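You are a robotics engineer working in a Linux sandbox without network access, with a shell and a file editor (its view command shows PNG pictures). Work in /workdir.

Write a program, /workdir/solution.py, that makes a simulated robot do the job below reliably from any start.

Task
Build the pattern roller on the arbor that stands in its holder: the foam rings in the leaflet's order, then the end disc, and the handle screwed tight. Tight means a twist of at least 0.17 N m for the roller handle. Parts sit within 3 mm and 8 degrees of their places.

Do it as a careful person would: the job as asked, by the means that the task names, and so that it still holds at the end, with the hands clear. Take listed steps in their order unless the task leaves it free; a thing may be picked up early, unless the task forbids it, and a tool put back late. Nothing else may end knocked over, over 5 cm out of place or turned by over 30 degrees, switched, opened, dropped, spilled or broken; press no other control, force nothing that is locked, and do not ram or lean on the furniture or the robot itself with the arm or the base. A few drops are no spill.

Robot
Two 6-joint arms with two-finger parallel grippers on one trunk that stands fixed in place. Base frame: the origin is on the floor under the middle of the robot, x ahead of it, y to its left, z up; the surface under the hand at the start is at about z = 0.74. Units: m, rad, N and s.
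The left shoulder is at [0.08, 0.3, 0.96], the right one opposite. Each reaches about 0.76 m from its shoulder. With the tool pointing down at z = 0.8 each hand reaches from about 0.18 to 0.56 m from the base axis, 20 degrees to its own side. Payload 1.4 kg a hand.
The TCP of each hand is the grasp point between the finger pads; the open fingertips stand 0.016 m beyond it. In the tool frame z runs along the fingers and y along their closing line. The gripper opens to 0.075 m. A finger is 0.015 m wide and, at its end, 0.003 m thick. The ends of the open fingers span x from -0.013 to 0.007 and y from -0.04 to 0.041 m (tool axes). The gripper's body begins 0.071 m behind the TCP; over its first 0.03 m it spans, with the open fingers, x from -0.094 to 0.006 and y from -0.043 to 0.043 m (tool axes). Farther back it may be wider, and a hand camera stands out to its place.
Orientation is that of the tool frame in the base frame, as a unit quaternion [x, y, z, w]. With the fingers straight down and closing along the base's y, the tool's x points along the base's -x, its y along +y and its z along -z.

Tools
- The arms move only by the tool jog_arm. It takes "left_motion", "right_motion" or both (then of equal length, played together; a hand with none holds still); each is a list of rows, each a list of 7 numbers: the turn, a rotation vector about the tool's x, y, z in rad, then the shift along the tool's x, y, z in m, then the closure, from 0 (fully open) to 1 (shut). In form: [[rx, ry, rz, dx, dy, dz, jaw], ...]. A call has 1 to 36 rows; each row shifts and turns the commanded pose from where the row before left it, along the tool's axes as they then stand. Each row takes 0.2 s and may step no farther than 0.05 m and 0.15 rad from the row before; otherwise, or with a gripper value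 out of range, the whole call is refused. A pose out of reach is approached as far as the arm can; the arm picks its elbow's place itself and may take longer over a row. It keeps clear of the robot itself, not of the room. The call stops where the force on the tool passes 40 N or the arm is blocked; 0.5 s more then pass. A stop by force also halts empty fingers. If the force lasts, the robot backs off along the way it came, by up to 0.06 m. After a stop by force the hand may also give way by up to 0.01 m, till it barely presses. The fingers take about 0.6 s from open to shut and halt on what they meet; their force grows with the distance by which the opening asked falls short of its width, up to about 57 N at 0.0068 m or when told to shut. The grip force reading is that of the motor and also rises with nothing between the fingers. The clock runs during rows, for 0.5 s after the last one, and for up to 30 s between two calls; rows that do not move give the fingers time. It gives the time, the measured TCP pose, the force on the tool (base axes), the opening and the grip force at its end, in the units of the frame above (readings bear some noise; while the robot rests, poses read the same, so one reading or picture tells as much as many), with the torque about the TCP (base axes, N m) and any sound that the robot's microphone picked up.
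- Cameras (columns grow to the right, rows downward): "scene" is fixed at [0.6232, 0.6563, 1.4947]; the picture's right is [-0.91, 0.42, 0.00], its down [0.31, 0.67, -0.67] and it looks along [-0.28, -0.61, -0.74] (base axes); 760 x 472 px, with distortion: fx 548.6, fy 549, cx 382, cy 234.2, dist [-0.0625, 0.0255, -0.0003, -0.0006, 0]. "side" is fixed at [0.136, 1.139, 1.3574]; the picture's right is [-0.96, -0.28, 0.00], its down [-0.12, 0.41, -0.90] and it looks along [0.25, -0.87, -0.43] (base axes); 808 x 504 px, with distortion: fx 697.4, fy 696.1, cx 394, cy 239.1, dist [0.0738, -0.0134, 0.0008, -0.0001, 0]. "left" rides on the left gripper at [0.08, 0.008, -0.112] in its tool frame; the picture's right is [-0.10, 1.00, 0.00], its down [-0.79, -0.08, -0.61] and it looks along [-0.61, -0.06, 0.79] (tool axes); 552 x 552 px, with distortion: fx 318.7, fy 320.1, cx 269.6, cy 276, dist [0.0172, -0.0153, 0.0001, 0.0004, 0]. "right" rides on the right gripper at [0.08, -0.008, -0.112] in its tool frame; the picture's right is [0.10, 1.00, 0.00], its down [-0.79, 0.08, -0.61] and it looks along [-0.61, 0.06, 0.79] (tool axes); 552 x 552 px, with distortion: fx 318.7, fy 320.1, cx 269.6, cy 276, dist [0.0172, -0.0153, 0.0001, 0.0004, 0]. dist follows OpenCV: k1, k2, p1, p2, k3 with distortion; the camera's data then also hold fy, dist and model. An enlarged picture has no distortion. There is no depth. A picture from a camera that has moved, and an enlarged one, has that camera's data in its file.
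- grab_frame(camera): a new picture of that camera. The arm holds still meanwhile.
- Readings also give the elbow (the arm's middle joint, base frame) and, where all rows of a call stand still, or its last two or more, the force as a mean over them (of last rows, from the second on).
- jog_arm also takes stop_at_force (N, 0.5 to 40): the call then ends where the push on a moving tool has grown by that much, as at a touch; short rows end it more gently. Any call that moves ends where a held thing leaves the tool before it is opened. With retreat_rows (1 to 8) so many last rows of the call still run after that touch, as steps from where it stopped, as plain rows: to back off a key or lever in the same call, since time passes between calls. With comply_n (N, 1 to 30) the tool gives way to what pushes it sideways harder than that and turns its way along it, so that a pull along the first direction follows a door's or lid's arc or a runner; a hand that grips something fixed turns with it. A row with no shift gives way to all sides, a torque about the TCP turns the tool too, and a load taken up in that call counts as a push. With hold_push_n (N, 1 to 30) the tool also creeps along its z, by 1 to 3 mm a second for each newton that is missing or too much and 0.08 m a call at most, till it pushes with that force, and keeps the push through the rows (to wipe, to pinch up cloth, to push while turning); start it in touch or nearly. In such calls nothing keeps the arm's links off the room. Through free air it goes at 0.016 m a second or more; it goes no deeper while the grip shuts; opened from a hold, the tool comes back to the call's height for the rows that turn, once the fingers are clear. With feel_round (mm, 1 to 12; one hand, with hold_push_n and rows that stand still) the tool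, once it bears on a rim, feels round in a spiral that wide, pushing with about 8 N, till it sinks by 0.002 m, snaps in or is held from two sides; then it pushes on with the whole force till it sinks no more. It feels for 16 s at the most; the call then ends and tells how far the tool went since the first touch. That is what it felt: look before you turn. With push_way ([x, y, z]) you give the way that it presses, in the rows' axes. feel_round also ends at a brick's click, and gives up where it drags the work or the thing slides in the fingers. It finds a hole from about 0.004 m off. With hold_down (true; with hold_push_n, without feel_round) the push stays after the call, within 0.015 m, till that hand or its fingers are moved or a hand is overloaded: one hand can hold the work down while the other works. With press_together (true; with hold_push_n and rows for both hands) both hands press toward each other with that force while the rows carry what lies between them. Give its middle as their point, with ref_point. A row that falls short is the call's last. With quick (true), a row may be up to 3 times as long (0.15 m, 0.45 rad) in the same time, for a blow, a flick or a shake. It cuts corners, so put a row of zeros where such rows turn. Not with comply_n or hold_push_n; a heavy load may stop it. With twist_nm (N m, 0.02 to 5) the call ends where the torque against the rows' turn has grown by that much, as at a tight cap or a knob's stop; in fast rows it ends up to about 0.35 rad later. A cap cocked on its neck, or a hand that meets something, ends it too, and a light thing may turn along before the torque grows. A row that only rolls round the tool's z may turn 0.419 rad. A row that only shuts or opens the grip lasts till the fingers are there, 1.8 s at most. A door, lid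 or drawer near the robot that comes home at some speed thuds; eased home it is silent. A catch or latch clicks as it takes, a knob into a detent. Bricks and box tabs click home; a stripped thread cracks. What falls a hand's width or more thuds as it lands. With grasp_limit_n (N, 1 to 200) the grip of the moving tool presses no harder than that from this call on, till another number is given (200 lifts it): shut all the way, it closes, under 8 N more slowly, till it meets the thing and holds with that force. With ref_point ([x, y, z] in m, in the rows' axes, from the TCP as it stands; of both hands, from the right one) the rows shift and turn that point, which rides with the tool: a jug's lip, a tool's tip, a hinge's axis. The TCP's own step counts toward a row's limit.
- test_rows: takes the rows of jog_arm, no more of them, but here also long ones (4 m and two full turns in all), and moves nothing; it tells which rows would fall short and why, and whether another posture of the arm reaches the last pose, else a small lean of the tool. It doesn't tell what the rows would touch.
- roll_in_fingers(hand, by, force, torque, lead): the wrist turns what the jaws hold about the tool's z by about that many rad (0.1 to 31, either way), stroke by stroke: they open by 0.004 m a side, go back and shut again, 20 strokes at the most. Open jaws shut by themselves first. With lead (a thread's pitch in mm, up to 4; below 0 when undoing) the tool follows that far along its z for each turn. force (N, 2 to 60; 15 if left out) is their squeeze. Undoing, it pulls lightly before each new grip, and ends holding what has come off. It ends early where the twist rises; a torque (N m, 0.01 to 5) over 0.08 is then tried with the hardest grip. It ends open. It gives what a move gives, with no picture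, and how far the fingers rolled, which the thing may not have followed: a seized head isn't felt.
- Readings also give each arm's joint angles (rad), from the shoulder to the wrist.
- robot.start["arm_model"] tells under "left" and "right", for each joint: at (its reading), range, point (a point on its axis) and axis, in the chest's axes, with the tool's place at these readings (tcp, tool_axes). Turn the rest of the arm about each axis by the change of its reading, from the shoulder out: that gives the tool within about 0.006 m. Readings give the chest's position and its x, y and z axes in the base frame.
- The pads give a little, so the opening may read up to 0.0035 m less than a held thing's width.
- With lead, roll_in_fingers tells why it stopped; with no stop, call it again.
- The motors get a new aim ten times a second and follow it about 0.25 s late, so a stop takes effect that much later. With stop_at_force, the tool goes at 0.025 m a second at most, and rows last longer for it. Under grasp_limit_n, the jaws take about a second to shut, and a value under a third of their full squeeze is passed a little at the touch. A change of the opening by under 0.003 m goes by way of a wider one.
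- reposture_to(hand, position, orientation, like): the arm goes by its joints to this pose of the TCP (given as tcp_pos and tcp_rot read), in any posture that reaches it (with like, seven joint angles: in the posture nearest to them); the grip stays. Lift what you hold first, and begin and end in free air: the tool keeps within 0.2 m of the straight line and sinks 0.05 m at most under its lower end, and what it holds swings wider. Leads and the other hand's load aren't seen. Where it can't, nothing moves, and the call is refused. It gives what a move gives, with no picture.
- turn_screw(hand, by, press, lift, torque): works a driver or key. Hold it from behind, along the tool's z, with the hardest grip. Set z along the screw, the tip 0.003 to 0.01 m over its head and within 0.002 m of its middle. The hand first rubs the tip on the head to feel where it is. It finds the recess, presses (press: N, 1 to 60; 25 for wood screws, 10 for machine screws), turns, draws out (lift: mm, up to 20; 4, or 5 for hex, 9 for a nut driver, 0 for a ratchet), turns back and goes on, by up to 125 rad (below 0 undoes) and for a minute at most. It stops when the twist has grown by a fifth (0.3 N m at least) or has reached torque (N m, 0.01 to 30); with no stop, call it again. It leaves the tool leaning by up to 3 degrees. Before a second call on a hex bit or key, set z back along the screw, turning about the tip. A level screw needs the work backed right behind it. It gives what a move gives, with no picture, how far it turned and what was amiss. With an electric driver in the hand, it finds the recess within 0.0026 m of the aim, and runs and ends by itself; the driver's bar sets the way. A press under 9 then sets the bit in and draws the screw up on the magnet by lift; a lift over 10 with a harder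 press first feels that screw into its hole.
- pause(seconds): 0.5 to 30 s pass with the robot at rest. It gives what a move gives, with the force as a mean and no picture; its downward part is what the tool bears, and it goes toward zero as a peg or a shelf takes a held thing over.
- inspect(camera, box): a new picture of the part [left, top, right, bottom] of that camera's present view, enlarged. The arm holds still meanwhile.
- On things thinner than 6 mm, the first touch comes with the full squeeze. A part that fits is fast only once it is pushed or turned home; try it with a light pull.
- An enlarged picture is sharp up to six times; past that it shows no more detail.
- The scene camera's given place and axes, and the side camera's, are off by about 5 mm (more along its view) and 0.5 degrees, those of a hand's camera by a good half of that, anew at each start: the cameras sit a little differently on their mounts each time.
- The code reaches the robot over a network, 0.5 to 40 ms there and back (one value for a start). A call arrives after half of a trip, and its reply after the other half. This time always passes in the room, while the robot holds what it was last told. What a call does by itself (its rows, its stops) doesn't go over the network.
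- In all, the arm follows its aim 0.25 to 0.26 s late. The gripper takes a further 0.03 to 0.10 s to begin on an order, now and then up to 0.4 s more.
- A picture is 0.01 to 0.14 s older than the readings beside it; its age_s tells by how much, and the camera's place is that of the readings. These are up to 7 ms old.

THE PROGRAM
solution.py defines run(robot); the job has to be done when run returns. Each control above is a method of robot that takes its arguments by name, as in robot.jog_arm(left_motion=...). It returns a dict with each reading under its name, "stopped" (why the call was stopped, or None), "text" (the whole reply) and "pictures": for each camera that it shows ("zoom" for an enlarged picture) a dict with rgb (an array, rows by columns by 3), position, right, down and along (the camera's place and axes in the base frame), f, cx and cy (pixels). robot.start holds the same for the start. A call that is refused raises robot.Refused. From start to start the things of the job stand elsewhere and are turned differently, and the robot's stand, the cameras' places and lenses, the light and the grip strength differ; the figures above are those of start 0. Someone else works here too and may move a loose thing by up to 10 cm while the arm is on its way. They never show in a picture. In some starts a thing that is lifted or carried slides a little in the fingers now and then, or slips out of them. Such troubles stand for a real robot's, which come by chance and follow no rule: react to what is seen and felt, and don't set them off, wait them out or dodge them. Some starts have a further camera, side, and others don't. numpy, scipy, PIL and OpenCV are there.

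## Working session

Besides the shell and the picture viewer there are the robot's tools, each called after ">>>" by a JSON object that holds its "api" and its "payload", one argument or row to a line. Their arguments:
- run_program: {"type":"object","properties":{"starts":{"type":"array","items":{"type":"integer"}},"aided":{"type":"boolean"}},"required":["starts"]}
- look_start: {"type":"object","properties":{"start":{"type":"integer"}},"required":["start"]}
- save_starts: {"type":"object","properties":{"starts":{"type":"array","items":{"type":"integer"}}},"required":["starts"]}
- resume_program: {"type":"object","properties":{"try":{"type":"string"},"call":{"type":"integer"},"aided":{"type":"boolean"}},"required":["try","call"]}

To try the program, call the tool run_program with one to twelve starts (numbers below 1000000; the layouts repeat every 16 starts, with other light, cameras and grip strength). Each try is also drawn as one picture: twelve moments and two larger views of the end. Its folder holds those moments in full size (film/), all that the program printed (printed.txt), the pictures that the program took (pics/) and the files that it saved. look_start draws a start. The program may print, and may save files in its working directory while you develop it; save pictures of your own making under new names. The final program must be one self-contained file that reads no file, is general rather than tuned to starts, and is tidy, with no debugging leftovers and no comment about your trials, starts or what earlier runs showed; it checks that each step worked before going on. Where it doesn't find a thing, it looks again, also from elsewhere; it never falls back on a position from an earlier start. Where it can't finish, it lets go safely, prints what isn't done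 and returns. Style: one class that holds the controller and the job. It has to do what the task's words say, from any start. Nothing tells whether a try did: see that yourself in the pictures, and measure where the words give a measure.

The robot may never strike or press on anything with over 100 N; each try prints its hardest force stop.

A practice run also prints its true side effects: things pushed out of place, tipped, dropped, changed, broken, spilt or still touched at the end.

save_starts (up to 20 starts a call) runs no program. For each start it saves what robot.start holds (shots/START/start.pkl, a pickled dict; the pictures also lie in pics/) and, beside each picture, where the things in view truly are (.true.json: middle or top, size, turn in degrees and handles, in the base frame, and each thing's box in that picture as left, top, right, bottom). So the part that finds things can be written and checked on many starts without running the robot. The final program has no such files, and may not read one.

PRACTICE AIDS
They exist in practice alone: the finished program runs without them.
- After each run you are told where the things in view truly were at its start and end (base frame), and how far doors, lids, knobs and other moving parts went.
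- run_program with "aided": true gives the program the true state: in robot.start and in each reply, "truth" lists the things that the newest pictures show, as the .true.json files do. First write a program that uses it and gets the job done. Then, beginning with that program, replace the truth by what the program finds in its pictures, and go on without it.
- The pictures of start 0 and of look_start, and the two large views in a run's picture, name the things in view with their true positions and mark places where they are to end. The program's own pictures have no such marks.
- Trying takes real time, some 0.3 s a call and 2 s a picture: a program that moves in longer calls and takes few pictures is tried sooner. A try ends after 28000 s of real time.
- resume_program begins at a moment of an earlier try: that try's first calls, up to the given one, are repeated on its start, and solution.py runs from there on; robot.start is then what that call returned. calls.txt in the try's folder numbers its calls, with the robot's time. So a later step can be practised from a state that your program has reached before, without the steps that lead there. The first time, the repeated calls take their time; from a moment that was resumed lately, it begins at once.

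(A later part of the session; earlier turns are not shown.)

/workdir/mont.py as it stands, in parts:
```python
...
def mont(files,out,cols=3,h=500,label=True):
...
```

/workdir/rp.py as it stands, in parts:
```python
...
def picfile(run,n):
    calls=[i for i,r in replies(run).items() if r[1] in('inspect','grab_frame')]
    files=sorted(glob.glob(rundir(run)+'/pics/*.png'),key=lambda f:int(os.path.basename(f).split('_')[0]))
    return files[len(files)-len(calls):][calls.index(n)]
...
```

```bash
cd /workdir && cat src/g_mount.py dev.py; cat lg summ.py sub.py
```

```text
    # ----- putting on -----

    def over_arbor(self, hand, height, yaw):
        """The tool's pose that holds the part on the arbor's axis."""
        return self.pose("arbor") @ upright(np.multiply.outer(height, UP), yaw) @ self.relative(hand, self.arms[hand].held)

    def height(self, name):
        return self.relative(name, "arbor")[2, 3]

    def seat(self):
        """The height on the arbor at which the next ring or the disc comes to rest."""
        return FLANGE + RING_HEIGHT * len(self.stack)

    def jostled(self, doubt=1):
        """The arbor has play in its holder; after a touch it may stand a little differently."""
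        self.assume("arbor", "holder", np.eye(4), doubt * ARBOR_PLAY)

    def add_to_stack(self, name, height):
        self.assume(name, "arbor", upright(height * UP, yaw_of(self.relative(name, "arbor"))),
                    [0.004, 0.004, 0.03, 0.0003, 0.0003, 0.001 if name == "handle" else 0.0003])
        self.stack.append(name)
        self.jostled()

    def bring(self, hand):
        """Carries the held part over the arbor and tells the yaw at which it will go on."""
        name = self.arms[hand].held
        yaws = np.arange(0, 2 * np.pi, np.pi / 2 if name in self.rings else np.pi / 36)
        q, cost = self.costs(hand, self.over_arbor(hand, STUD_TOP + 0.022, yaws), None, self.stack + ["arbor"])
        cost = worst(cost + 0.3 * q[:, 5] ** 2, 12 if name == "handle" else 0, 0)
        if np.isinf(cost.min()):
            raise RuntimeError(f"the {name} can't reach the arbor as it is held")
        self.go(hand, q[cost.argmin()])
        self.sight(hand, 0.06)
        return yaws[cost.argmin()]

    def sight(self, hand, lowest=SHAFT_TOP - 0.025):
        """Sees the held part together with the arbor down to this height, from all sides."""
        name = self.arms[hand].held
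        points = np.r_[carry(self.pose(name), self.things[name].shape.core),
                       carry(self.pose("arbor"), np.outer([lowest, STUD_TOP], UP))]
        view = self.look(hand, points, 0.012)
        self.check_hold(hand, view)
        seen = [self.observe(view, other) for other in self.stack[-2:] + ["arbor"]]
        for camera in self.fixed_cameras:
            view = self.look(camera, points, 0.02)
            seen += [all([self.observe(view, other) for other in (*self.stack[-1:], name, "arbor")][-2:])]
        if not any(seen):
            raise RuntimeError("the arbor is not seen under the hand")

    def line_up(self, hand, mouth, yaw, play, aside):
        """Brings the held part just over a step of the arbor, till the pictures show it true within the play."""
        def hover():
            q = self.joints_for(hand, shifted(self.over_arbor(hand, mouth - 0.001, yaw), aside), self.arms[hand].q)[0]
            return self.tool(hand, self.dipped(hand, q, -0.005))

        for _ in range(6):
            self.settle(hand, hover(), play)
            self.sight(hand)
            if norm(self.misfit(hand, hover(), play)[0]) < 1.2:
                return

    def enter(self, hand, mouth, yaw, play, depth):
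        """Sinks the held part over a step of the arbor. If it rests on the step, it is lifted and tried again."""
        arm = self.arms[hand]
        for attempt in range(10):
            self.line_up(hand, mouth, yaw, play, turn(2.4 * attempt * UP)[0] * play[1] * (attempt > 1))
            self.travel(hand, [self.dipped(hand, arm.q, self.height(arm.held) - mouth + depth)], step=0.004, free=False)
            self.check_hold(hand, self.close_up(hand, arm.held))
            if self.height(arm.held) < mouth - 0.6 * depth:
                return
            self.travel(hand, [self.dipped(hand, arm.q, self.height(arm.held) - mouth - 0.005)], free=False)
            self.jostled()
            self.sight(hand)
        raise RuntimeError(f"the {arm.held} does not go onto the arbor")

    def mount(self, hand):
        """Threads the held ring or disc onto the arbor, guides it down as far as the palm allows and lets it go."""
        name, yaw = self.arms[hand].held, self.bring(hand)
        if name == "disc":
            self.enter(hand, STUD_TOP, yaw, (0.04, 0.0006, 0.0025), 0.008)
        else:
            self.settle(hand, self.over_arbor(hand, STUD_TOP + 0.008, yaw), (0.04, 0.002, 0.005))
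            self.enter(hand, SHAFT_TOP, yaw, (0.025, 0.0011, 0.0025), 0.02)
        release = max(self.seat() + 0.002, STUD_TOP - PALM_DEPTH)
        if self.height(name) > release + 0.003:
            self.straight(hand, self.over_arbor(hand, release, yaw), 0.008, False)
        self.let_go(hand, "arbor")
        self.add_to_stack(name, self.seat())
        self.rise(hand, STUD_TOP + 0.02 - release)
        if not any(self.watch(camera, name) for camera in [hand] + self.fixed_cameras):
            self.assume(self.stack.pop(), None, None)
            raise RuntimeError(f"the {name} is not seen on its seat")

    # ----- screwing -----

    def start_thread(self, hand):
        """Sets the held handle on the stud and gives it a first turn under a light push."""
        yaw = self.bring(hand)
        self.enter(hand, STUD_TOP, yaw, (0.025, 0.0006, 0.0025), 0.011)
        poses = self.over_arbor(hand, self.height("handle") - 0.003, yaw - np.linspace(0, np.pi / 3, 13)[1:])
        self.travel(hand, self.joints_for(hand, poses, self.arms[hand].q)[0], free=False)
        self.let_go(hand, "arbor")
        self.add_to_stack("handle", self.height("handle"))

    def plan_strokes(self, hand):
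        """The tilt, and the first and last heading, of the widest strokes that are easy on the arm."""
        swings, tilts = sweep(range(-180, 180, 5))
        headings = self.bearing(hand, self.pose("handle")[:3, 3]) + swings
        cost = self.costs(hand, self.grasp_poses("handle", headings, tilts), OPENING["handle"], self.stack + ["arbor"])[1]
        cost = (cost + 0.1 * swings ** 2 + 5 * (tilts - 0.6) ** 2).reshape(-1, len(TILTS))
        wide, narrow = worst(cost, 26, 0), worst(cost, 14, 0)
        best, steps = (wide.argmin(), 26) if wide.min() < narrow.min() + 1.5 else (narrow.argmin(), 14)
        if np.isinf(narrow.min()):
            raise RuntimeError("the arm has no room to turn the handle")
        return tilts[best], headings[best], headings[best] - np.radians(5 * steps)

    def heading(self, hand):
        return yaw_of(self.tool(hand)[:, 1:]) - np.pi / 2

    def swing(self, hand, heading, tilt, push=0.0):
        """Takes the hand round the handle to a heading; while it turns the handle, it bears down a little."""
        start = np.array([self.heading(hand), np.arccos(-self.tool(hand)[2, 2])])
        change = wrap([heading, tilt] - start)
        steps = start + np.outer(np.linspace(0, 1, int(norm(change) / 0.1) + 2)[1:], change)
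        poses = shifted(self.grasp_poses("handle", *steps.T), -push * UP)
        self.travel(hand, self.joints_for(hand, poses, self.arms[hand].q)[0], free=not push)

    def gauge(self, hand):
        """Sees how the handle stands, and tells the gap between it and the end disc."""
        view = self.look(hand, carry(self.pose("handle"), np.outer([-0.02, 0.05], UP)), 0.015)
        for doubt in (1, 4):
            self.jostled(doubt)
            self.loosen("handle", doubt * np.array([0.005, 0.005, 0.06, 0.0001, 0.0001, 0.0003]))
            if self.observe(view, "disc"):
                self.observe(view, self.stack[-3])
            if self.observe(view, "handle"):
                return self.relative("handle", "disc")[2, 3] - DISC_HEIGHT
        raise RuntimeError("the handle is not seen on the stud")

    def take_handle(self, hand, heading, tilt, force):
        """Grips the handle across the flats nearest to this heading, and tells the gap under it."""
        def squared():
            return heading - wrap(heading - yaw_of(self.pose("handle")) - np.pi / 2, np.pi / 3)

        heading = squared()
        self.swing(hand, heading, tilt)
        gap = self.gauge(hand)
        self.settle(hand, self.grasp_poses("handle", squared(), tilt), (0.05, 0.002, 0.004))
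        self.grip(hand, 0, 2, grasp_limit_n=force)
        if not 0.018 < self.arms[hand].width < 0.03:
            raise RuntimeError("the fingers did not close on the handle")
        return gap

    def twist(self, hand, heading, tilt, push=0.0015):
        """Turns the gripped handle to a heading and gives the torque that it takes."""
        start, handle = self.heading(hand), self.things["handle"]
        self.swing(hand, heading, tilt, push)
        turned = wrap(self.heading(hand) - start)
        handle.pose = handle.pose @ upright(turned / (2 * np.pi) * PITCH * UP, turned)
        return self.reply[hand + "_ft_torque"][2]

    def screw(self):
        """Turns the handle down stroke by stroke, in short steps near the end, until it is tight on the end disc."""
        hand = self.main_hand()
        tilt, first, last = self.plan_strokes(hand)
        if not self.at_arbor(hand):
            grasp = self.grasp_poses("handle", (first + last) / 2, tilt)
            self.park(HANDS[hand == "left"])
            self.go(hand, self.joints_for(hand, grasp @ frame(-HOVER * UP))[0], OPENING["handle"])
            self.gauge(hand)
            self.straight(hand, self.grasp_poses("handle", (first + last) / 2, tilt))
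        torques, gap = [0.03] * 3, np.inf
        for _ in range(70):
            goal = TIGHT + np.clip(np.median(torques), 0, 0.15)
            rising = torques[-1] > goal - 0.1
            gap = self.take_handle(hand, first - np.pi / 6, tilt, FIRM if rising or gap < 0.0015 else GENTLE)
            heading = last + wrap(self.heading(hand) - last)
            while heading > last + 0.03 and min(torques[-2:]) < goal:
                step = np.clip(goal - max(torques[-3:]), 0.05, 0.25) if rising or gap < 0.0008 else np.pi
                heading = max(last, heading - step)
                torques.append(self.twist(hand, heading, tilt))
            if min(torques[-2:]) >= goal:
                break
            self.grip(hand, OPENING["handle"])
        else:
            raise RuntimeError("the handle does not get tight")
        self.twist(hand, self.heading(hand) + EASE, tilt)
        self.grip(hand, OPENING["handle"])
        if self.gauge(hand) > 0.0015:
            self.unscrew(hand, tilt, first, last)
            raise RuntimeError("the handle binds before it reaches the end disc")

    def unscrew(self, hand, tilt, first, last):
        """Turns the handle back by most of a turn, so that a crossed thread can take anew."""
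        for _ in range(3):
            self.take_handle(hand, last + np.pi / 6, tilt, FIRM)
            self.twist(hand, first, tilt, 0.0003)
            self.grip(hand, OPENING["handle"])

import sys, os, pickle, time, traceback
sys.path.insert(0, '/workdir')
import draw
np.set_printoptions(precision=1, suppress=True, linewidth=220, floatmode='fixed')
LOG = open('log.txt', 'w', buffering=1); os.makedirs('dbg', exist_ok=True); os.makedirs('snap', exist_ok=True)
T0 = time.time()
class Tap:
    def __init__(s, robot, n=0):
        s.r = robot; s.start = robot.start; s.Refused = robot.Refused; s.n = n; s.f = open('replies.pkl', 'wb'); s.truth = robot.start.get('truth')
        pickle.dump((0, 'start', None, robot.start), s.f)
    def __getattr__(s, name):
        def call(**k):
            s.n += 1
            try: r = getattr(s.r, name)(**k)
            except s.Refused as e:
                log('REFUSED', name, e); pickle.dump((s.n, name, k, str(e)), s.f); raise
            s.truth = r.get('truth', s.truth)
            pickle.dump((s.n, name, k, {**r, 'pictures': {c: {a: b for a, b in p.items() if a != 'rgb'} for c, p in r['pictures'].items()}}), s.f); s.f.flush()
            extra = [l for l in r['text'].split('\n') if not l.startswith(('t:', 'left_', 'right_', 'chest', 'left joints', 'right joints', 'stops so far')) and 'f, cx and cy' not in l]
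            if name not in ('inspect', 'grab_frame') and (extra or r['stopped']): log('TEXT', r['stopped'], extra)
            return r
        return call
TAP = None
def log(*a): print(f'[{TAP.n if TAP else 0}]', *a, file=LOG)
def deg(a): return np.degrees(a)
def six(d): return f'{deg(d[:3])} {d[3:]*1e3}'
class Dev(RollerBuilder):
    def snap(s, tag):
        pickle.dump({k: v for k, v in s.__dict__.items() if k not in ('robot', 'shapes', 'things', 'reply')} | {'things': {n: (t.kind, t.parent, t.pose) for n, t in s.things.items()}, 'reply': {k: v for k, v in s.reply.items() if k != 'pictures'}}, open(f'snap/{TAP.n:04d}_{tag}.pkl', 'wb'))
    @classmethod
    def load(cls, robot, path):
        s = cls(Record(start=pickle.load(open('/workdir/shots/0/start.pkl', 'rb')))); d = pickle.load(open(path, 'rb'))
        for h in HANDS: d['arms'][h] = Record(**{**vars(s.arms[h]), **vars(d['arms'][h])})
        s.__dict__.update(d); s.robot = robot
        s.things = {n: Record(moves=0, touched=False, kind=k, parent=p, pose=T, shape=finger_shape(round(s.arms[p].width, 3)) if k == 'fingers' else s.shapes[k]) for n, (k, p, T) in s.things.items()}
        return s
    def fit(s, view, name, *a, **k):
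        f = s.lastfit = super().fit(view, name, *a, **k); return f
    def observe(s, view, name, *a, **k):
        ok = super().observe(view, name, *a, **k); f = s.lastfit
        if f is not None:
            log(f'   obs {view.camera} {name}: {ok} m{f.match:.2f} c{f.colour:.2f} o{f.odd:.1f} s{f.share:.2f}')
            if ok is False or (view.camera in HANDS and view.f > 400) or view.f > 2000:
                try: cv2.imwrite(f'dbg/{TAP.n:04d}_{view.camera[:2]}_{name.replace(" ", "")}.jpg', draw.crop(s, view, name, f, 390, f'{TAP.n} {ok}'))
                except Exception: pass
        return ok
    def search(s, view, name, *a, **k):
        ok = super().search(view, name, *a, **k)
        log('   search', view.camera, name, ok, s.pose(name)[:3, 3] * 1e3 if ok else ''); return ok
    def travel(s, hand, corners, *a, **k):
        arm = s.arms[hand]; q0 = arm.q; super().travel(hand, corners, *a, **k)
        log('   travel', hand, len(corners), 'err', (arm.q - corners[-1]) * 1e3, difference(s.tool(hand), s.tool(hand, corners[-1]))[3:] * 1e3, 'mv', (corners[-1] - q0) * 1e3 if abs(corners[-1] - q0).max() < .05 else '')
    def sight(s, hand, *a, **k):
        s.state(hand, 'moved'); super().sight(hand, *a, **k); s.state(hand, 'seen ')
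    def check_hold(s, hand, view):
        n = s.arms[hand].held; a = s.relative(n, hand); super().check_hold(hand, view); c = difference(s.relative(n, hand), a)
        if norm(c[3:]) > 0.002 or norm(c[:3]) > 0.08: log('SLID', n, six(c))
    def enter(s, hand, *a, **k):
        super().enter(hand, *a, **k); s.state(hand, 'entered'); s.true(s.arms[hand].held)
    def let_go(s, hand, *a, **k):
        n = s.arms[hand].held; s.state(hand, 'let_go'); super().let_go(hand, *a, **k); s.true(n)
    def gauge(s, hand):
        s.snap('gauge'); g = super().gauge(hand); log('GAP %.2f' % (g * 1e3), six(difference(s.relative('handle', 'arbor'), upright([0, 0, 0], yaw_of(s.relative('handle', 'arbor')))))); s.true('handle'); return g
    def twist(s, hand, *a, **k):
        h = s.heading(hand); t = super().twist(hand, *a, **k); log('STROKE %.0f -> %.0f' % (deg(h), deg(s.heading(hand))), t, s.reply[hand + '_contact_force'], s.arms[hand].width); return t
    def plan_strokes(s, hand):
        p = super().plan_strokes(hand); log('STROKES', deg(np.array(p))); return p
    def state(s, hand, tag=''):
        r = s.reply; arm = s.arms[hand]
        log(tag, 'rel', six(difference(s.relative(arm.held, 'arbor'), upright([0, 0, 0], np.round(yaw_of(s.relative(arm.held, 'arbor')) / (np.pi / 2)) * np.pi / 2 if arm.held in s.rings else yaw_of(s.relative(arm.held, 'arbor'))))) if arm.held else '', 'F', r.get(hand + '_mean force', r[hand + '_contact_force']), r[hand + '_ft_torque'], 'w', arm.width, r[hand + '_grip_force'])
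    def true(s, name):
        k = {'holder': 'arbor', 'handle': 'roller handle'}.get(name, s.things[name].kind); p = s.pose(name)
        c = [t for t in TAP.truth or [] if k in t['name']]
        if c:
            t = min(c, key=lambda t: norm(p[:3, 3] - t['centre'])); log('TRUE', name, t['centre'], t['yaw'], t['tilt'], t['foot_top_z'], 'est', p[:3, 3] * 1e3, '%.1f' % deg(yaw_of(p)))
def _traced(n):
    def f(s, *a, **k):
        if n in SNAP: s.snap(n)
        log('>>', n, *[(' '.join(f'{u}={np.round(v, 2).tolist()}' if isinstance(v, (float, tuple)) else f'{u}={v}' for u, v in vars(x).items() if not isinstance(v, np.ndarray)) if isinstance(x, Record) else x) for x in a if not isinstance(x, np.ndarray)], f't={s.reply.get("t")} real={time.time() - T0:.0f} cpu={time.process_time():.0f}')
        try: return getattr(RollerBuilder, n)(s, *a, **k)
        except RuntimeError as e: log('!!', n, e); raise
    return f
SNAP = ('pick', 'fetch', 'mount', 'screw', 'free_hands', 'check_arbor', 'start_thread', 'line_up', 'set_down', 'hunt')
for _n in SNAP + ('survey', 'bring', 'park', 'vantage', 'anchor', 'unscrew', 'find_bore'):
    if hasattr(RollerBuilder, _n): setattr(Dev, _n, _traced(_n))
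def begin(robot, snap=None):
    global TAP
    TAP = Tap(robot, int(os.path.basename(snap)[:4]) if snap else 0)
    return Dev.load(TAP, snap) if snap else Dev(TAP)
def run(robot):
    b = begin(robot)
    try: b.run()
    except Exception: log(traceback.format_exc()); raise
    import resource; log('END', resource.getrusage(0).ru_maxrss // 1024, 'MB', f't={b.reply.get("t")} real={time.time() - T0:.0f} cpu={time.process_time():.0f}')
#!/bin/bash
# lg run start from to [exclude]
awk -F'[][]' -v a=$3 -v b=$4 '$2>=a && $2<=b' /workdir/runs/$(printf %03d $1)_start$2/log.txt | grep -v -E "${5:-moved}" | sed -E 's/  +/ /g; s/ t=.*//' | cut -c1-150
import sys,glob,re,os
for d in sorted(glob.glob(f'/workdir/runs/{int(sys.argv[1]):03d}_*'),key=lambda d:int(d.split('start')[1])):
    L=open(d+'/log.txt').read()
    parts=re.split(r'\[\d+\] >> fetch ',L)[1:]
    print(os.path.basename(d),(re.findall(r'\[\d+\] END.*',L) or ['-'])[0],'| lineups',' '.join(f"{p[:3]}{p.count('>> line_up')}"+'d'*p.count('>> set_down')+'p'*(p.count('>> pick')-1)+'h'*p.count('>> hunt') for p in parts))
    if len(sys.argv)>2:
        for l in re.findall(r'STROKE .*',L)[-2:]: print('     ',l[:150])
def sub(f,*pairs):
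    f='/workdir/'+(f if f in('dev.py','rp.py') else 'src/'+f); s=open(f).read()
    for a,b in zip(pairs[::2],pairs[1::2]):
        assert s.count(a)>=1,(f,a); s=s.replace(a,b)
    open(f,'w').write(s)
def meth(f,name,text):
    """replace a method (or append if absent)"""
    import re
    f='/workdir/src/'+f; s=open(f).read(); m=re.search(r'^(    @staticmethod\n)?    def '+name+r'\(.*?(?=^    def |^    @|^    # -----|^\S|\Z)',s,re.S|re.M)
    tail=m.group(0)[len(m.group(0).rstrip('\n')):]
    open(f,'w').write(s[:m.start()]+(text.strip('\n')+tail if text else '')+s[m.end():])
```

```bash
cd /workdir && cat rp.py; for s in 36; do echo == $s; grep -E '>>|!!|TEXT|DROPS|NOW|SLID' runs/017_start$s/log.txt | sed -E 's/  +/ /g; s/ t=.*//' | cut -c1-170 | grep -v '>> park' | head -90; done
```

```text
"""offline helpers: load a snapshot, step through recorded calls"""
import pickle,sys,glob,os,json,numpy as np,cv2
from core import *
import draw
np.set_printoptions(precision=1, suppress=True, linewidth=220, floatmode='fixed')
def six(d): return f'{np.degrees(d[:3])} {d[3:]*1e3}'
def loadall(p):
    f=open(p,'rb'); out=[]
    while True:
        try: out.append(pickle.load(f))
        except (EOFError,pickle.UnpicklingError): return out
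def rundir(n): return glob.glob(f'/workdir/runs/{int(n):03d}_*')[0] if not isinstance(n,tuple) else f'/workdir/runs/{n[0]:03d}_start{n[1]}'
def snapshot(path):
    s=RollerBuilder(Record(start=pickle.load(open('/workdir/shots/0/start.pkl','rb')))); d=pickle.load(open(path,'rb'))
    for h in HANDS: d['arms'][h]=Record(**{**vars(s.arms[h]),**vars(d['arms'][h])})
    s.__dict__.update(d)
    s.things={n:Record(moves=0,touched=False,kind=k,parent=p,pose=T,shape=finger_shape(round(s.arms[p].width,3)) if k=='fingers' else s.shapes[k]) for n,(k,p,T) in s.things.items()}
    return s
def snap(run,n): return snapshot(sorted(glob.glob(rundir(run)+f'/snap/{n:04d}_*'))[0])
_R={}
def replies(run):
    if run not in _R: _R[run]={r[0]:r for r in loadall(rundir(run)+'/replies.pkl')}
    return _R[run]
def picfile(run,n):
    calls=[i for i,r in replies(run).items() if r[1] in('inspect','grab_frame')]
    files=sorted(glob.glob(rundir(run)+'/pics/*.png'),key=lambda f:int(os.path.basename(f).split('_')[0]))
    return files[len(files)-len(calls):][calls.index(n)]
def picture(run,n,cam=None):
    _,name,k,r=replies(run)[n]
    if n==0: return cam,r['pictures'][cam]
    key='zoom' if name=='inspect' else k['camera']
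    f=picfile(run,n)
    return k['camera'],{**r['pictures'][key],'rgb':cv2.imread(f)[...,::-1]}
def advance(b,run,a,z):
    for n in range(a+1,z+1):
        _,name,k,r=replies(run)[n]
        if name not in('inspect','grab_frame'): b.read(r)
def view(b,run,n,cam=None): return b.develop(*picture(run,n,cam))
== 36
[0] DROPS [(6, 'lined'), (3, 'over'), (5, 'lined'), (7, 'over'), (8, 'lift')]
[0] >> survey
[0] >> hunt ['holder']
[1] >> vantage left 0.42 0.0 0.9
[3] >> vantage left 0.33 -0.6 0.8
[5] >> vantage left 0.33 0.6 0.65
[8] >> vantage right 0.42 0.0 0.9
[10] >> vantage right 0.33 -0.6 0.8
[12] >> vantage right 0.33 0.6 0.65
[15] >> hunt ['dotted ring 1', 'ribbed ring 1', 'diamond ring 1', 'striped ring 1', 'diamond ring 2', 'ribbed ring 2', 'dotted ring 2', 'disc', 'handle']
[15] >> fetch dotted
[15] >> pick cost=0.04 name=dotted ring 2 hand=left grasp=[0.56, 0.44, 0.0] direct=True
[23] >> mount left
[23] >> bring left
[28] >> line_up left 0.182 4.71238898038469 (0.025, 0.0011, 0.0025)
[41] >> fetch ribbed
[41] >> pick cost=0.06 name=ribbed ring 2 hand=left grasp=[-1.06, 0.35, 0.0] direct=True
[52] >> mount left
[52] >> bring left
[57] >> line_up left 0.182 4.71238898038469 (0.025, 0.0011, 0.0025)
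[67] >> fetch diamond
[67] >> pick cost=0.63 name=diamond ring 1 hand=right grasp=[-0.72, 0.66, 0.0] direct=True
[76] >> mount right
[76] >> bring right
[81] >> line_up right 0.182 0.0 (0.025, 0.0011, 0.0025)
[91] >> fetch striped
[91] >> pick cost=0.13 name=striped ring 1 hand=left grasp=[0.2, 0.52, 0.0] direct=True
[92] >> anchor right
[101] >> mount left
[101] >> bring left
[108] >> DROPPED striped ring 1 over
[108] NOW [([0.461, 0.1, 0.867], -180.0, 0)]
[108] !! mount test drop
[108] >> free_hands
[111] >> check_arbor
[111] >> vantage left 0.25
[113] >> fetch diamond
[113] >> pick cost=2.87 name=diamond ring 2 hand=left grasp=[0.03, -0.21, 0.0] direct=False
[118] >> hunt ['diamond ring 2']
[127] >> vantage left 0.3
[129] >> vantage left 0.3
[130] >> anchor left
[132] >> vantage left 0.3
[134] >> vantage left 0.3
[136] >> pick cost=2.89 name=diamond ring 2 hand=left grasp=[0.03, -0.21, 0.0] direct=False
[141] >> hunt ['diamond ring 2']
[150] >> vantage left 0.3
[152] >> vantage left 0.3
[154] >> vantage left 0.3
[156] >> vantage left 0.3
[158] >> pick cost=2.93 name=diamond ring 2 hand=left grasp=[0.03, -0.21, 0.0] direct=False
[163] >> hunt ['diamond ring 2']
[172] >> vantage left 0.3
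[174] >> vantage left 0.3
[176] >> vantage left 0.3
[178] >> vantage left 0.3
[180] >> pick cost=2.95 name=diamond ring 2 hand=left grasp=[0.03, -0.21, 0.0] direct=False
[185] >> hunt ['diamond ring 2']
[194] >> vantage left 0.3
[196] >> vantage left 0.3
[198] >> vantage left 0.3
[200] >> vantage left 0.3
[202] >> pick cost=2.92 name=diamond ring 2 hand=left grasp=[0.03, -0.21, 0.0] direct=False
[207] >> hunt ['diamond ring 2']
[216] >> vantage left 0.3
[218] >> vantage left 0.3
[220] >> vantage left 0.3
[222] >> vantage left 0.3
[224] >> pick cost=2.92 name=diamond ring 2 hand=left grasp=[0.03, -0.21, 0.0] direct=False
[229] >> hunt ['diamond ring 2']
[238] >> vantage left 0.3
[240] >> vantage left 0.3
[242] >> vantage left 0.3
[244] >> vantage left 0.3
[246] >> pick cost=2.93 name=diamond ring 2 hand=left grasp=[0.03, -0.21, 0.0] direct=False
[251] >> hunt ['diamond ring 2']
[260] >> vantage left 0.3
[262] >> vantage left 0.3
[264] >> vantage left 0.3
[266] >> vantage left 0.3
[268] >> pick cost=2.89 name=diamond ring 2 hand=left grasp=[0.03, -0.21, 0.0] direct=False
[273] !! fetch no diamond part could be taken
[273] >> free_hands
[275] >> check_arbor
[275] >> vantage left 0.25
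[277] >> fetch diamond
[277] >> pick cost=1.61 name=diamond ring 2 hand=left grasp=[-0.3, 0.66, 0.0] direct=True
[285] !! pick the diamond ring 2 is not seen in the left hand
[285] !! fetch the diamond ring 2 is not seen in the left hand
[285] >> free_hands
```

```bash
cd /workdir && ./lg 17 36 113 141 'XXX' | head -90; ls runs/017_start36/dbg | sed -n '1,200p' | awk '$0>"0112" && $0<"0142"'
```

```text
[113] obs left left fingers: True m0.89 c1.00 o0.4 s1.00
[113] obs left holder: True m0.63 c0.13 o4.3 s0.32
[113] obs left disc: True m0.73 c1.00 o0.8 s0.13
[113] obs left handle: True m0.70 c1.00 o0.6 s1.00
[113] search left striped ring 1 False 
[113] >> fetch diamond
[113] >> pick cost=2.87 name=diamond ring 2 hand=left grasp=[0.03, -0.21, 0.0] direct=False
[113] >> park right
[114] travel left 1 err [-3.7 -1.9 0.9 5.4 6.2 -2.4] [-0.5 2.1 0.5] mv 
[115] obs left left fingers: True m0.96 c1.00 o1.8 s1.00
[115] obs left dotted ring 1: True m0.94 c1.00 o0.4 s0.77
[115] obs left diamond ring 2: True m0.80 c1.00 o3.7 s1.00
[116] travel left 3 err [-3.5 -5.7 2.9 1.6 3.7 -2.5] [-0.0 1.4 0.7] mv 
[117] obs left diamond ring 2: False m0.35 c0.50 o3.4 s1.00
[118] travel left 4 err [ 1.6 9.7 -8.4 2.5 1.7 -0.2] [ 1.3 -0.5 -0.4] mv 
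[118] >> hunt ['diamond ring 2']
[118] >> park left
[119] travel left 1 err [ 9.4 0.3 0.1 -2.2 5.8 7.1] [1.4 0.4 0.0] mv 
[119] >> park right
[120] obs scene holder: True m0.69 c0.18 o2.8 s0.38
[120] obs scene dotted ring 1: True m0.93 c1.00 o0.5 s0.17
[120] obs scene disc: True m0.84 c1.00 o0.0 s1.00
[120] obs scene handle: True m0.58 c0.33 o0.1 s0.25
[120] search scene diamond ring 2 False 
[121] obs scene holder: True m0.69 c0.40 o3.5 s0.38
[121] obs scene dotted ring 1: True m0.92 c1.00 o0.2 s0.18
[121] obs scene handle: True m0.71 c0.08 o0.1 s0.25
[121] search scene diamond ring 2 False 
[122] obs scene holder: True m0.73 c0.27 o2.3 s0.37
[122] obs scene disc: True m0.88 c1.00 o0.3 s1.00
[122] obs scene handle: True m0.64 c0.00 o0.1 s0.25
[122] search scene diamond ring 2 False 
[123] obs scene holder: True m0.72 c0.32 o2.6 s0.37
[123] obs scene disc: True m0.87 c1.00 o0.1 s1.00
[123] obs scene handle: True m0.72 c0.24 o0.1 s0.25
[123] search scene diamond ring 2 False 
[123] >> park left
[123] >> park right
[124] obs side holder: True m0.55 c0.00 o2.6 s0.22
[124] obs side dotted ring 1: True m0.95 c1.00 o0.2 s0.52
[124] obs side ribbed ring 1: True m0.71 c1.00 o0.1 s0.68
[124] obs side disc: True m0.78 c0.98 o0.1 s1.00
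[124] search side diamond ring 2 False 
[125] obs side holder: True m0.54 c0.00 o2.7 s0.22
[125] obs side dotted ring 1: True m0.97 c1.00 o0.1 s0.53
[125] search side diamond ring 2 False 
[126] obs side holder: True m0.55 c0.00 o1.8 s0.22
[126] obs side dotted ring 1: True m0.95 c1.00 o0.2 s0.53
[126] obs side disc: True m0.80 c0.98 o0.1 s1.00
[126] search side diamond ring 2 False 
[127] obs side holder: True m0.57 c0.00 o1.3 s0.21
[127] obs side ribbed ring 1: True m0.76 c1.00 o0.2 s0.68
[127] obs side disc: True m0.80 c0.98 o0.0 s1.00
[127] search side diamond ring 2 False 
[127] >> park right
[127] >> vantage left 0.3
[128] travel left 1 err [-2.0 4.6 -0.1 -1.0 -1.8 -5.5] [ 0.3 0.6 -1.4] mv 
[129] obs left left fingers: True m0.94 c1.00 o1.0 s1.00
[129] obs left holder: True m0.64 c0.78 o0.7 s0.70
[129] obs left disc: True m0.83 c1.00 o0.1 s1.00
[129] obs left handle: True m0.72 c0.99 o1.0 s0.96
[129] search left diamond ring 2 False 
[129] >> park right
[129] >> vantage left 0.3
[130] travel left 3 err [ -1.5 14.2 -31.9 -2.5 -2.7 -1.1] [ 6.3 -0.9 2.0] mv 
[130] >> anchor left
[132] obs left left fingers: True m0.85 c1.00 o0.7 s1.00
[132] obs left disc: True m0.97 c1.00 o0.2 s0.15
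[132] search left diamond ring 2 False 
[132] >> park right
[132] >> vantage left 0.3
[133] travel left 1 err [ 0.8 1.7 -4.5 3.6 0.3 1.9] [ 0.5 -0.3 0.6] mv 
[134] obs left left fingers: True m0.95 c1.00 o0.3 s1.00
[134] obs left holder: True m0.71 c0.49 o0.5 s0.56
[134] obs left disc: True m0.78 c1.00 o0.2 s1.00
[134] search left diamond ring 2 False 
[134] >> park right
[134] >> vantage left 0.3
[135] travel left 1 err [ 0.8 -1.6 4.4 6.7 -3.8 4.0] [-3.2 0.5 -0.5] mv 
[136] obs left left fingers: True m0.95 c1.00 o0.6 s1.00
[136] obs left holder: True m0.68 c0.76 o0.4 s0.72
[136] obs left dotted ring 1: True m0.90 c1.00 o0.3 s1.00
[136] obs left ribbed ring 1: True m0.68 c1.00 o0.1 s0.68
[136] obs left handle: True m0.66 c1.00 o0.6 s0.95
[136] search left diamond ring 2 True [192.8 212.7 740.0]
[136] >> pick cost=2.89 name=diamond ring 2 hand=left grasp=[0.03, -0.21, 0.0] direct=False
[136] >> park right
[137] travel left 1 err [ 1.5 -2.6 1.8 -1.3 2.8 -0.9] [-0.0 0.3 0.0] mv 
[138] obs left left fingers: True m0.96 c1.00 o0.9 s1.00
[138] obs left dotted ring 1: True m0.93 c1.00 o0.7 s0.79
0117_le_diamondring2.jpg
0120_sc_disc.jpg
0120_sc_dottedring1.jpg
0120_sc_handle.jpg
0120_sc_holder.jpg
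0121_sc_dottedring1.jpg
0121_sc_handle.jpg
0121_sc_holder.jpg
0122_sc_disc.jpg
0122_sc_handle.jpg
0122_sc_holder.jpg
0123_sc_disc.jpg
0123_sc_handle.jpg
0123_sc_holder.jpg
0140_le_diamondring2.jpg
```

```bash
cd /workdir && ./lg 17 36 277 330 'XXX' | grep -v 'obs.*True' | head -70; cat mont.py; cat draw.py | head -50
```

```text
[277] search left diamond ring 2 False 
[277] >> fetch diamond
[277] >> pick cost=1.61 name=diamond ring 2 hand=left grasp=[-0.3, 0.66, 0.0] direct=True
[277] >> park right
[278] travel left 1 err [ 2.5 -0.6 6.4 -3.9 -2.1 2.0] [-1.5 -0.9 -1.6] mv 
[280] travel left 3 err [ 2.2 1.6 -3.3 4.7 0.8 0.2] [-0.5 -0.7 -0.1] mv 
[282] travel left 2 err [-0.3 3.0 -3.6 8.7 -0.0 0.6] [-0.7 0.5 -1.0] mv 
[284] travel left 4 err [-1.7 -6.7 5.9 -2.2 -6.5 0.8] [-1.0 0.2 0.9] mv 
[285] obs left diamond ring 2: False m0.85 c0.00 o0.7 s0.92
[285] !! pick the diamond ring 2 is not seen in the left hand
[285] !! fetch the diamond ring 2 is not seen in the left hand
[285] >> free_hands
[287] travel left 3 err [ -1.3 -11.5 5.3 -0.4 -3.1 -0.4] [-1.3 0.8 2.9] mv 
[287] >> set_down left
[288] travel left 3 err [-4.2 1.4 -3.6 -3.1 5.5 -0.4] [1.6 2.7 0.9] mv 
[290] travel left 4 err [-0.4 1.7 1.1 4.0 -5.3 1.7] [-1.5 -0.9 -1.4] mv 
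[291] travel left 1 err [ 0.0 -9.9 -2.9 12.4 -0.0 0.7] [ 0.5 -0.0 3.0] mv [ 0.1 30.8 2.9 -33.5 0.1 0.1]
[291] let_go rel [ 0.1 0.3 30.9] [249.4 2.8 1.6] F [-3.0, -0.2, 3.1] [0.08, 0.02, 0.01] w 0.0462 16.4
[292] TRUE diamond ring 2 [0.46, 0.1, 0.851] 180.0 0 [0.843, 0.859] est [456.9 346.7 741.0] 119.9
[293] travel left 5 err [ 1.1 4.3 -8.7 1.9 0.4 0.9] [ 2.4 -0.2 0.9] mv 
[294] obs left diamond ring 2: False m0.59 c0.00 o7.4 s1.00
[295] >> check_arbor
[295] >> park right
[295] >> vantage left 0.25
[296] travel left 2 err [-1.9 0.8 -0.0 -4.1 -7.1 -1.9] [ 0.6 -0.8 0.2] mv 
[297] search left diamond ring 2 False 
[297] >> fetch diamond
[297] >> hunt ['diamond ring 2']
[297] >> park left
[298] travel left 1 err [ 7.9 1.8 -1.1 -2.0 1.0 7.1] [1.9 0.6 0.1] mv 
[298] >> park right
[299] search scene diamond ring 2 False 
[300] search scene diamond ring 2 False 
[301] search scene diamond ring 2 False 
[302] search scene diamond ring 2 False 
[302] >> park left
[302] >> park right
[303] search side diamond ring 2 False 
[304] search side diamond ring 2 False 
[305] search side diamond ring 2 False 
[306] search side diamond ring 2 False 
[306] >> park right
[306] >> vantage left 0.3
[307] travel left 1 err [-4.7 -1.5 3.4 -0.9 -2.9 -3.5] [-0.1 1.6 -0.5] mv 
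[308] search left diamond ring 2 False 
[308] >> park right
[308] >> vantage left 0.3
[309] travel left 3 err [ -5.2 6.7 -25.6 -2.8 -3.6 -2.9] [5.8 1.1 4.1] mv 
[310] >> park right
[310] >> vantage left 0.3
[311] travel left 1 err [-1.7 2.6 -7.9 6.3 1.4 -0.3] [0.8 0.8 1.2] mv 
[312] search left diamond ring 2 False 
[312] >> park right
[312] >> vantage left 0.3
[313] travel left 1 err [-0.6 -1.4 3.3 -0.0 -1.4 -2.4] [-0.9 0.5 -0.4] mv 
[314] search left diamond ring 2 True [193.1 212.1 740.0]
[314] >> pick cost=4.46 name=diamond ring 2 hand=left grasp=[0.03, -0.21, 0.0] direct=False
[314] >> park right
[315] travel left 1 err [-3.9 0.1 0.9 6.8 6.2 -3.7] [-1.0 2.4 0.3] mv 
[317] travel left 3 err [-6.7 -3.3 -0.7 5.7 4.5 -6.0] [0.5 2.0 0.9] mv 
[318] obs left diamond ring 2: False m0.37 c0.50 o3.8 s1.00
[319] travel left 4 err [-2.6 4.2 -3.2 2.2 2.2 -3.1] [ 0.6 0.8 -0.1] mv 
[319] >> hunt ['diamond ring 2']
[319] >> park left
[321] travel left 3 err [ 7.8 3.9 1.8 -5.1 1.2 5.1] [ 1.8 0.7 -1.0] mv 
[321] >> park right
[322] search scene diamond ring 2 False 
[323] search scene diamond ring 2 False 
[324] search scene diamond ring 2 False 
[325] search scene diamond ring 2 False 
import sys,cv2,numpy as np
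def mont(files,out,cols=3,h=500,label=True):
    ims=[]
    for f in files:
        im=cv2.imread(f) if isinstance(f,str) else f
        im=cv2.resize(im,(int(im.shape[1]*h/im.shape[0]),h),interpolation=cv2.INTER_AREA if im.shape[0]>h else cv2.INTER_CUBIC)
        if label and isinstance(f,str): cv2.putText(im,f.split('/')[-1][:-4],(5,18),0,0.6,(0,255,255),1)
        ims.append(im)
    rows=[np.hstack(ims[i:i+cols]) for i in range(0,len(ims),cols)]
    W=max(r.shape[1] for r in rows)
    cv2.imwrite(out,np.vstack([np.pad(r,((0,0),(0,W-r.shape[1]),(0,0))) for r in rows]))
if __name__=='__main__':
    mont([f for f in sys.argv[3:] if __import__("os").path.exists(f)],'/workdir/tmp/m.png',int(sys.argv[1]),int(sys.argv[2]))
import numpy as np,cv2
def overlay(b,view,name,pose,im=None,k=1):
    if im is None: im=cv2.resize(view.rgb[...,::-1],None,fx=k,fy=k,interpolation=cv2.INTER_CUBIC)
    line=b.outline(view,b.things[name].shape,pose,b.screens(view.camera,name),260)
    if len(line.pixels)==0: return im,line
    off,cl=b.edges_near(view,line,0,3); m=(cl*np.exp(-.5*(off/.8)**2)).max(1)
    for p,w in zip(line.pixels,m): cv2.circle(im,tuple(np.round(((p+.5)*k-.5)).astype(int).tolist()),1 if view.f*k/pose[2,3]>3500 else 0,(0,255,0) if w>.35 else (0,0,255),-1)
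    return im,line
def crop(b,view,name,fit,size=260,text=''):
    line=b.outline(view,b.things[name].shape,fit.pose,b.screens(view.camera,name),260)
    lo,hi=line.pixels.min(0),line.pixels.max(0); s=max(hi-lo)*1.25; k=size/s; o=(lo+hi)/2-s/2
    im=cv2.warpAffine(view.rgb[...,::-1],np.array([[k,0,-o[0]*k],[0,k,-o[1]*k]]),(size,size),flags=cv2.INTER_CUBIC)
    im=np.clip((im/255.)**0.75*280,0,255).astype(np.uint8)
    off,cl=b.edges_near(view,line,0,3); m=(cl*np.exp(-.5*(off/.8)**2)).max(1)
    for p,w in zip(line.pixels,m): cv2.circle(im,tuple(np.round((p-o)*k).astype(int).tolist()),1 if size>300 else 0,(0,255,0) if w>.35 else (0,0,255),-1)
    cv2.putText(im,f'{text} m{fit.match:.2f} c{fit.colour:.1f} o{fit.odd:.0f} s{fit.share:.1f}',(2,12),0,0.42,(0,255,255),1)
    return im
```

```bash
cd /workdir && python3 -c "
from rp import *
from mont import mont
R=(17,36)
mont([picfile(R,115),picfile(R,117),'runs/017_start36/dbg/0117_le_diamondring2.jpg',picfile(R,277),picfile(R,279),picfile(R,285)],'tmp/m.png',3,450)
"; ./lg 17 36 275 285 XXX
```

```text
[275] >> check_arbor
[275] >> park right
[275] >> vantage left 0.25
[276] travel left 1 err [ 0.2 -13.5 4.2 0.6 -6.0 -1.3] [-1.9 -0.2 3.1] mv 
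[277] obs left left fingers: True m0.89 c1.00 o6.2 s1.00
[277] obs left holder: True m0.63 c0.14 o4.5 s0.32
[277] obs left disc: True m0.73 c1.00 o0.7 s0.12
[277] obs left handle: True m0.71 c1.00 o0.4 s0.99
[277] search left diamond ring 2 False 
[277] >> fetch diamond
[277] >> pick cost=1.61 name=diamond ring 2 hand=left grasp=[-0.3, 0.66, 0.0] direct=True
[277] >> park right
[278] travel left 1 err [ 2.5 -0.6 6.4 -3.9 -2.1 2.0] [-1.5 -0.9 -1.6] mv 
[279] obs left left fingers: True m0.90 c1.00 o4.2 s1.00
[279] obs left holder: True m0.65 c0.11 o4.1 s0.14
[279] obs left diamond ring 2: True m0.73 c1.00 o2.6 s0.53
[279] obs left disc: True m0.79 c1.00 o0.9 s0.25
[279] obs left handle: True m0.69 c0.96 o0.5 s0.71
[280] travel left 3 err [ 2.2 1.6 -3.3 4.7 0.8 0.2] [-0.5 -0.7 -0.1] mv 
[281] obs left diamond ring 2: True m0.92 c1.00 o2.4 s0.32
[282] travel left 2 err [-0.3 3.0 -3.6 8.7 -0.0 0.6] [-0.7 0.5 -1.0] mv 
[284] travel left 4 err [-1.7 -6.7 5.9 -2.2 -6.5 0.8] [-1.0 0.2 0.9] mv 
[285] obs left diamond ring 2: False m0.85 c0.00 o0.7 s0.92
[285] !! pick the diamond ring 2 is not seen in the left hand
[285] !! fetch the diamond ring 2 is not seen in the left hand
[285] >> free_hands
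```

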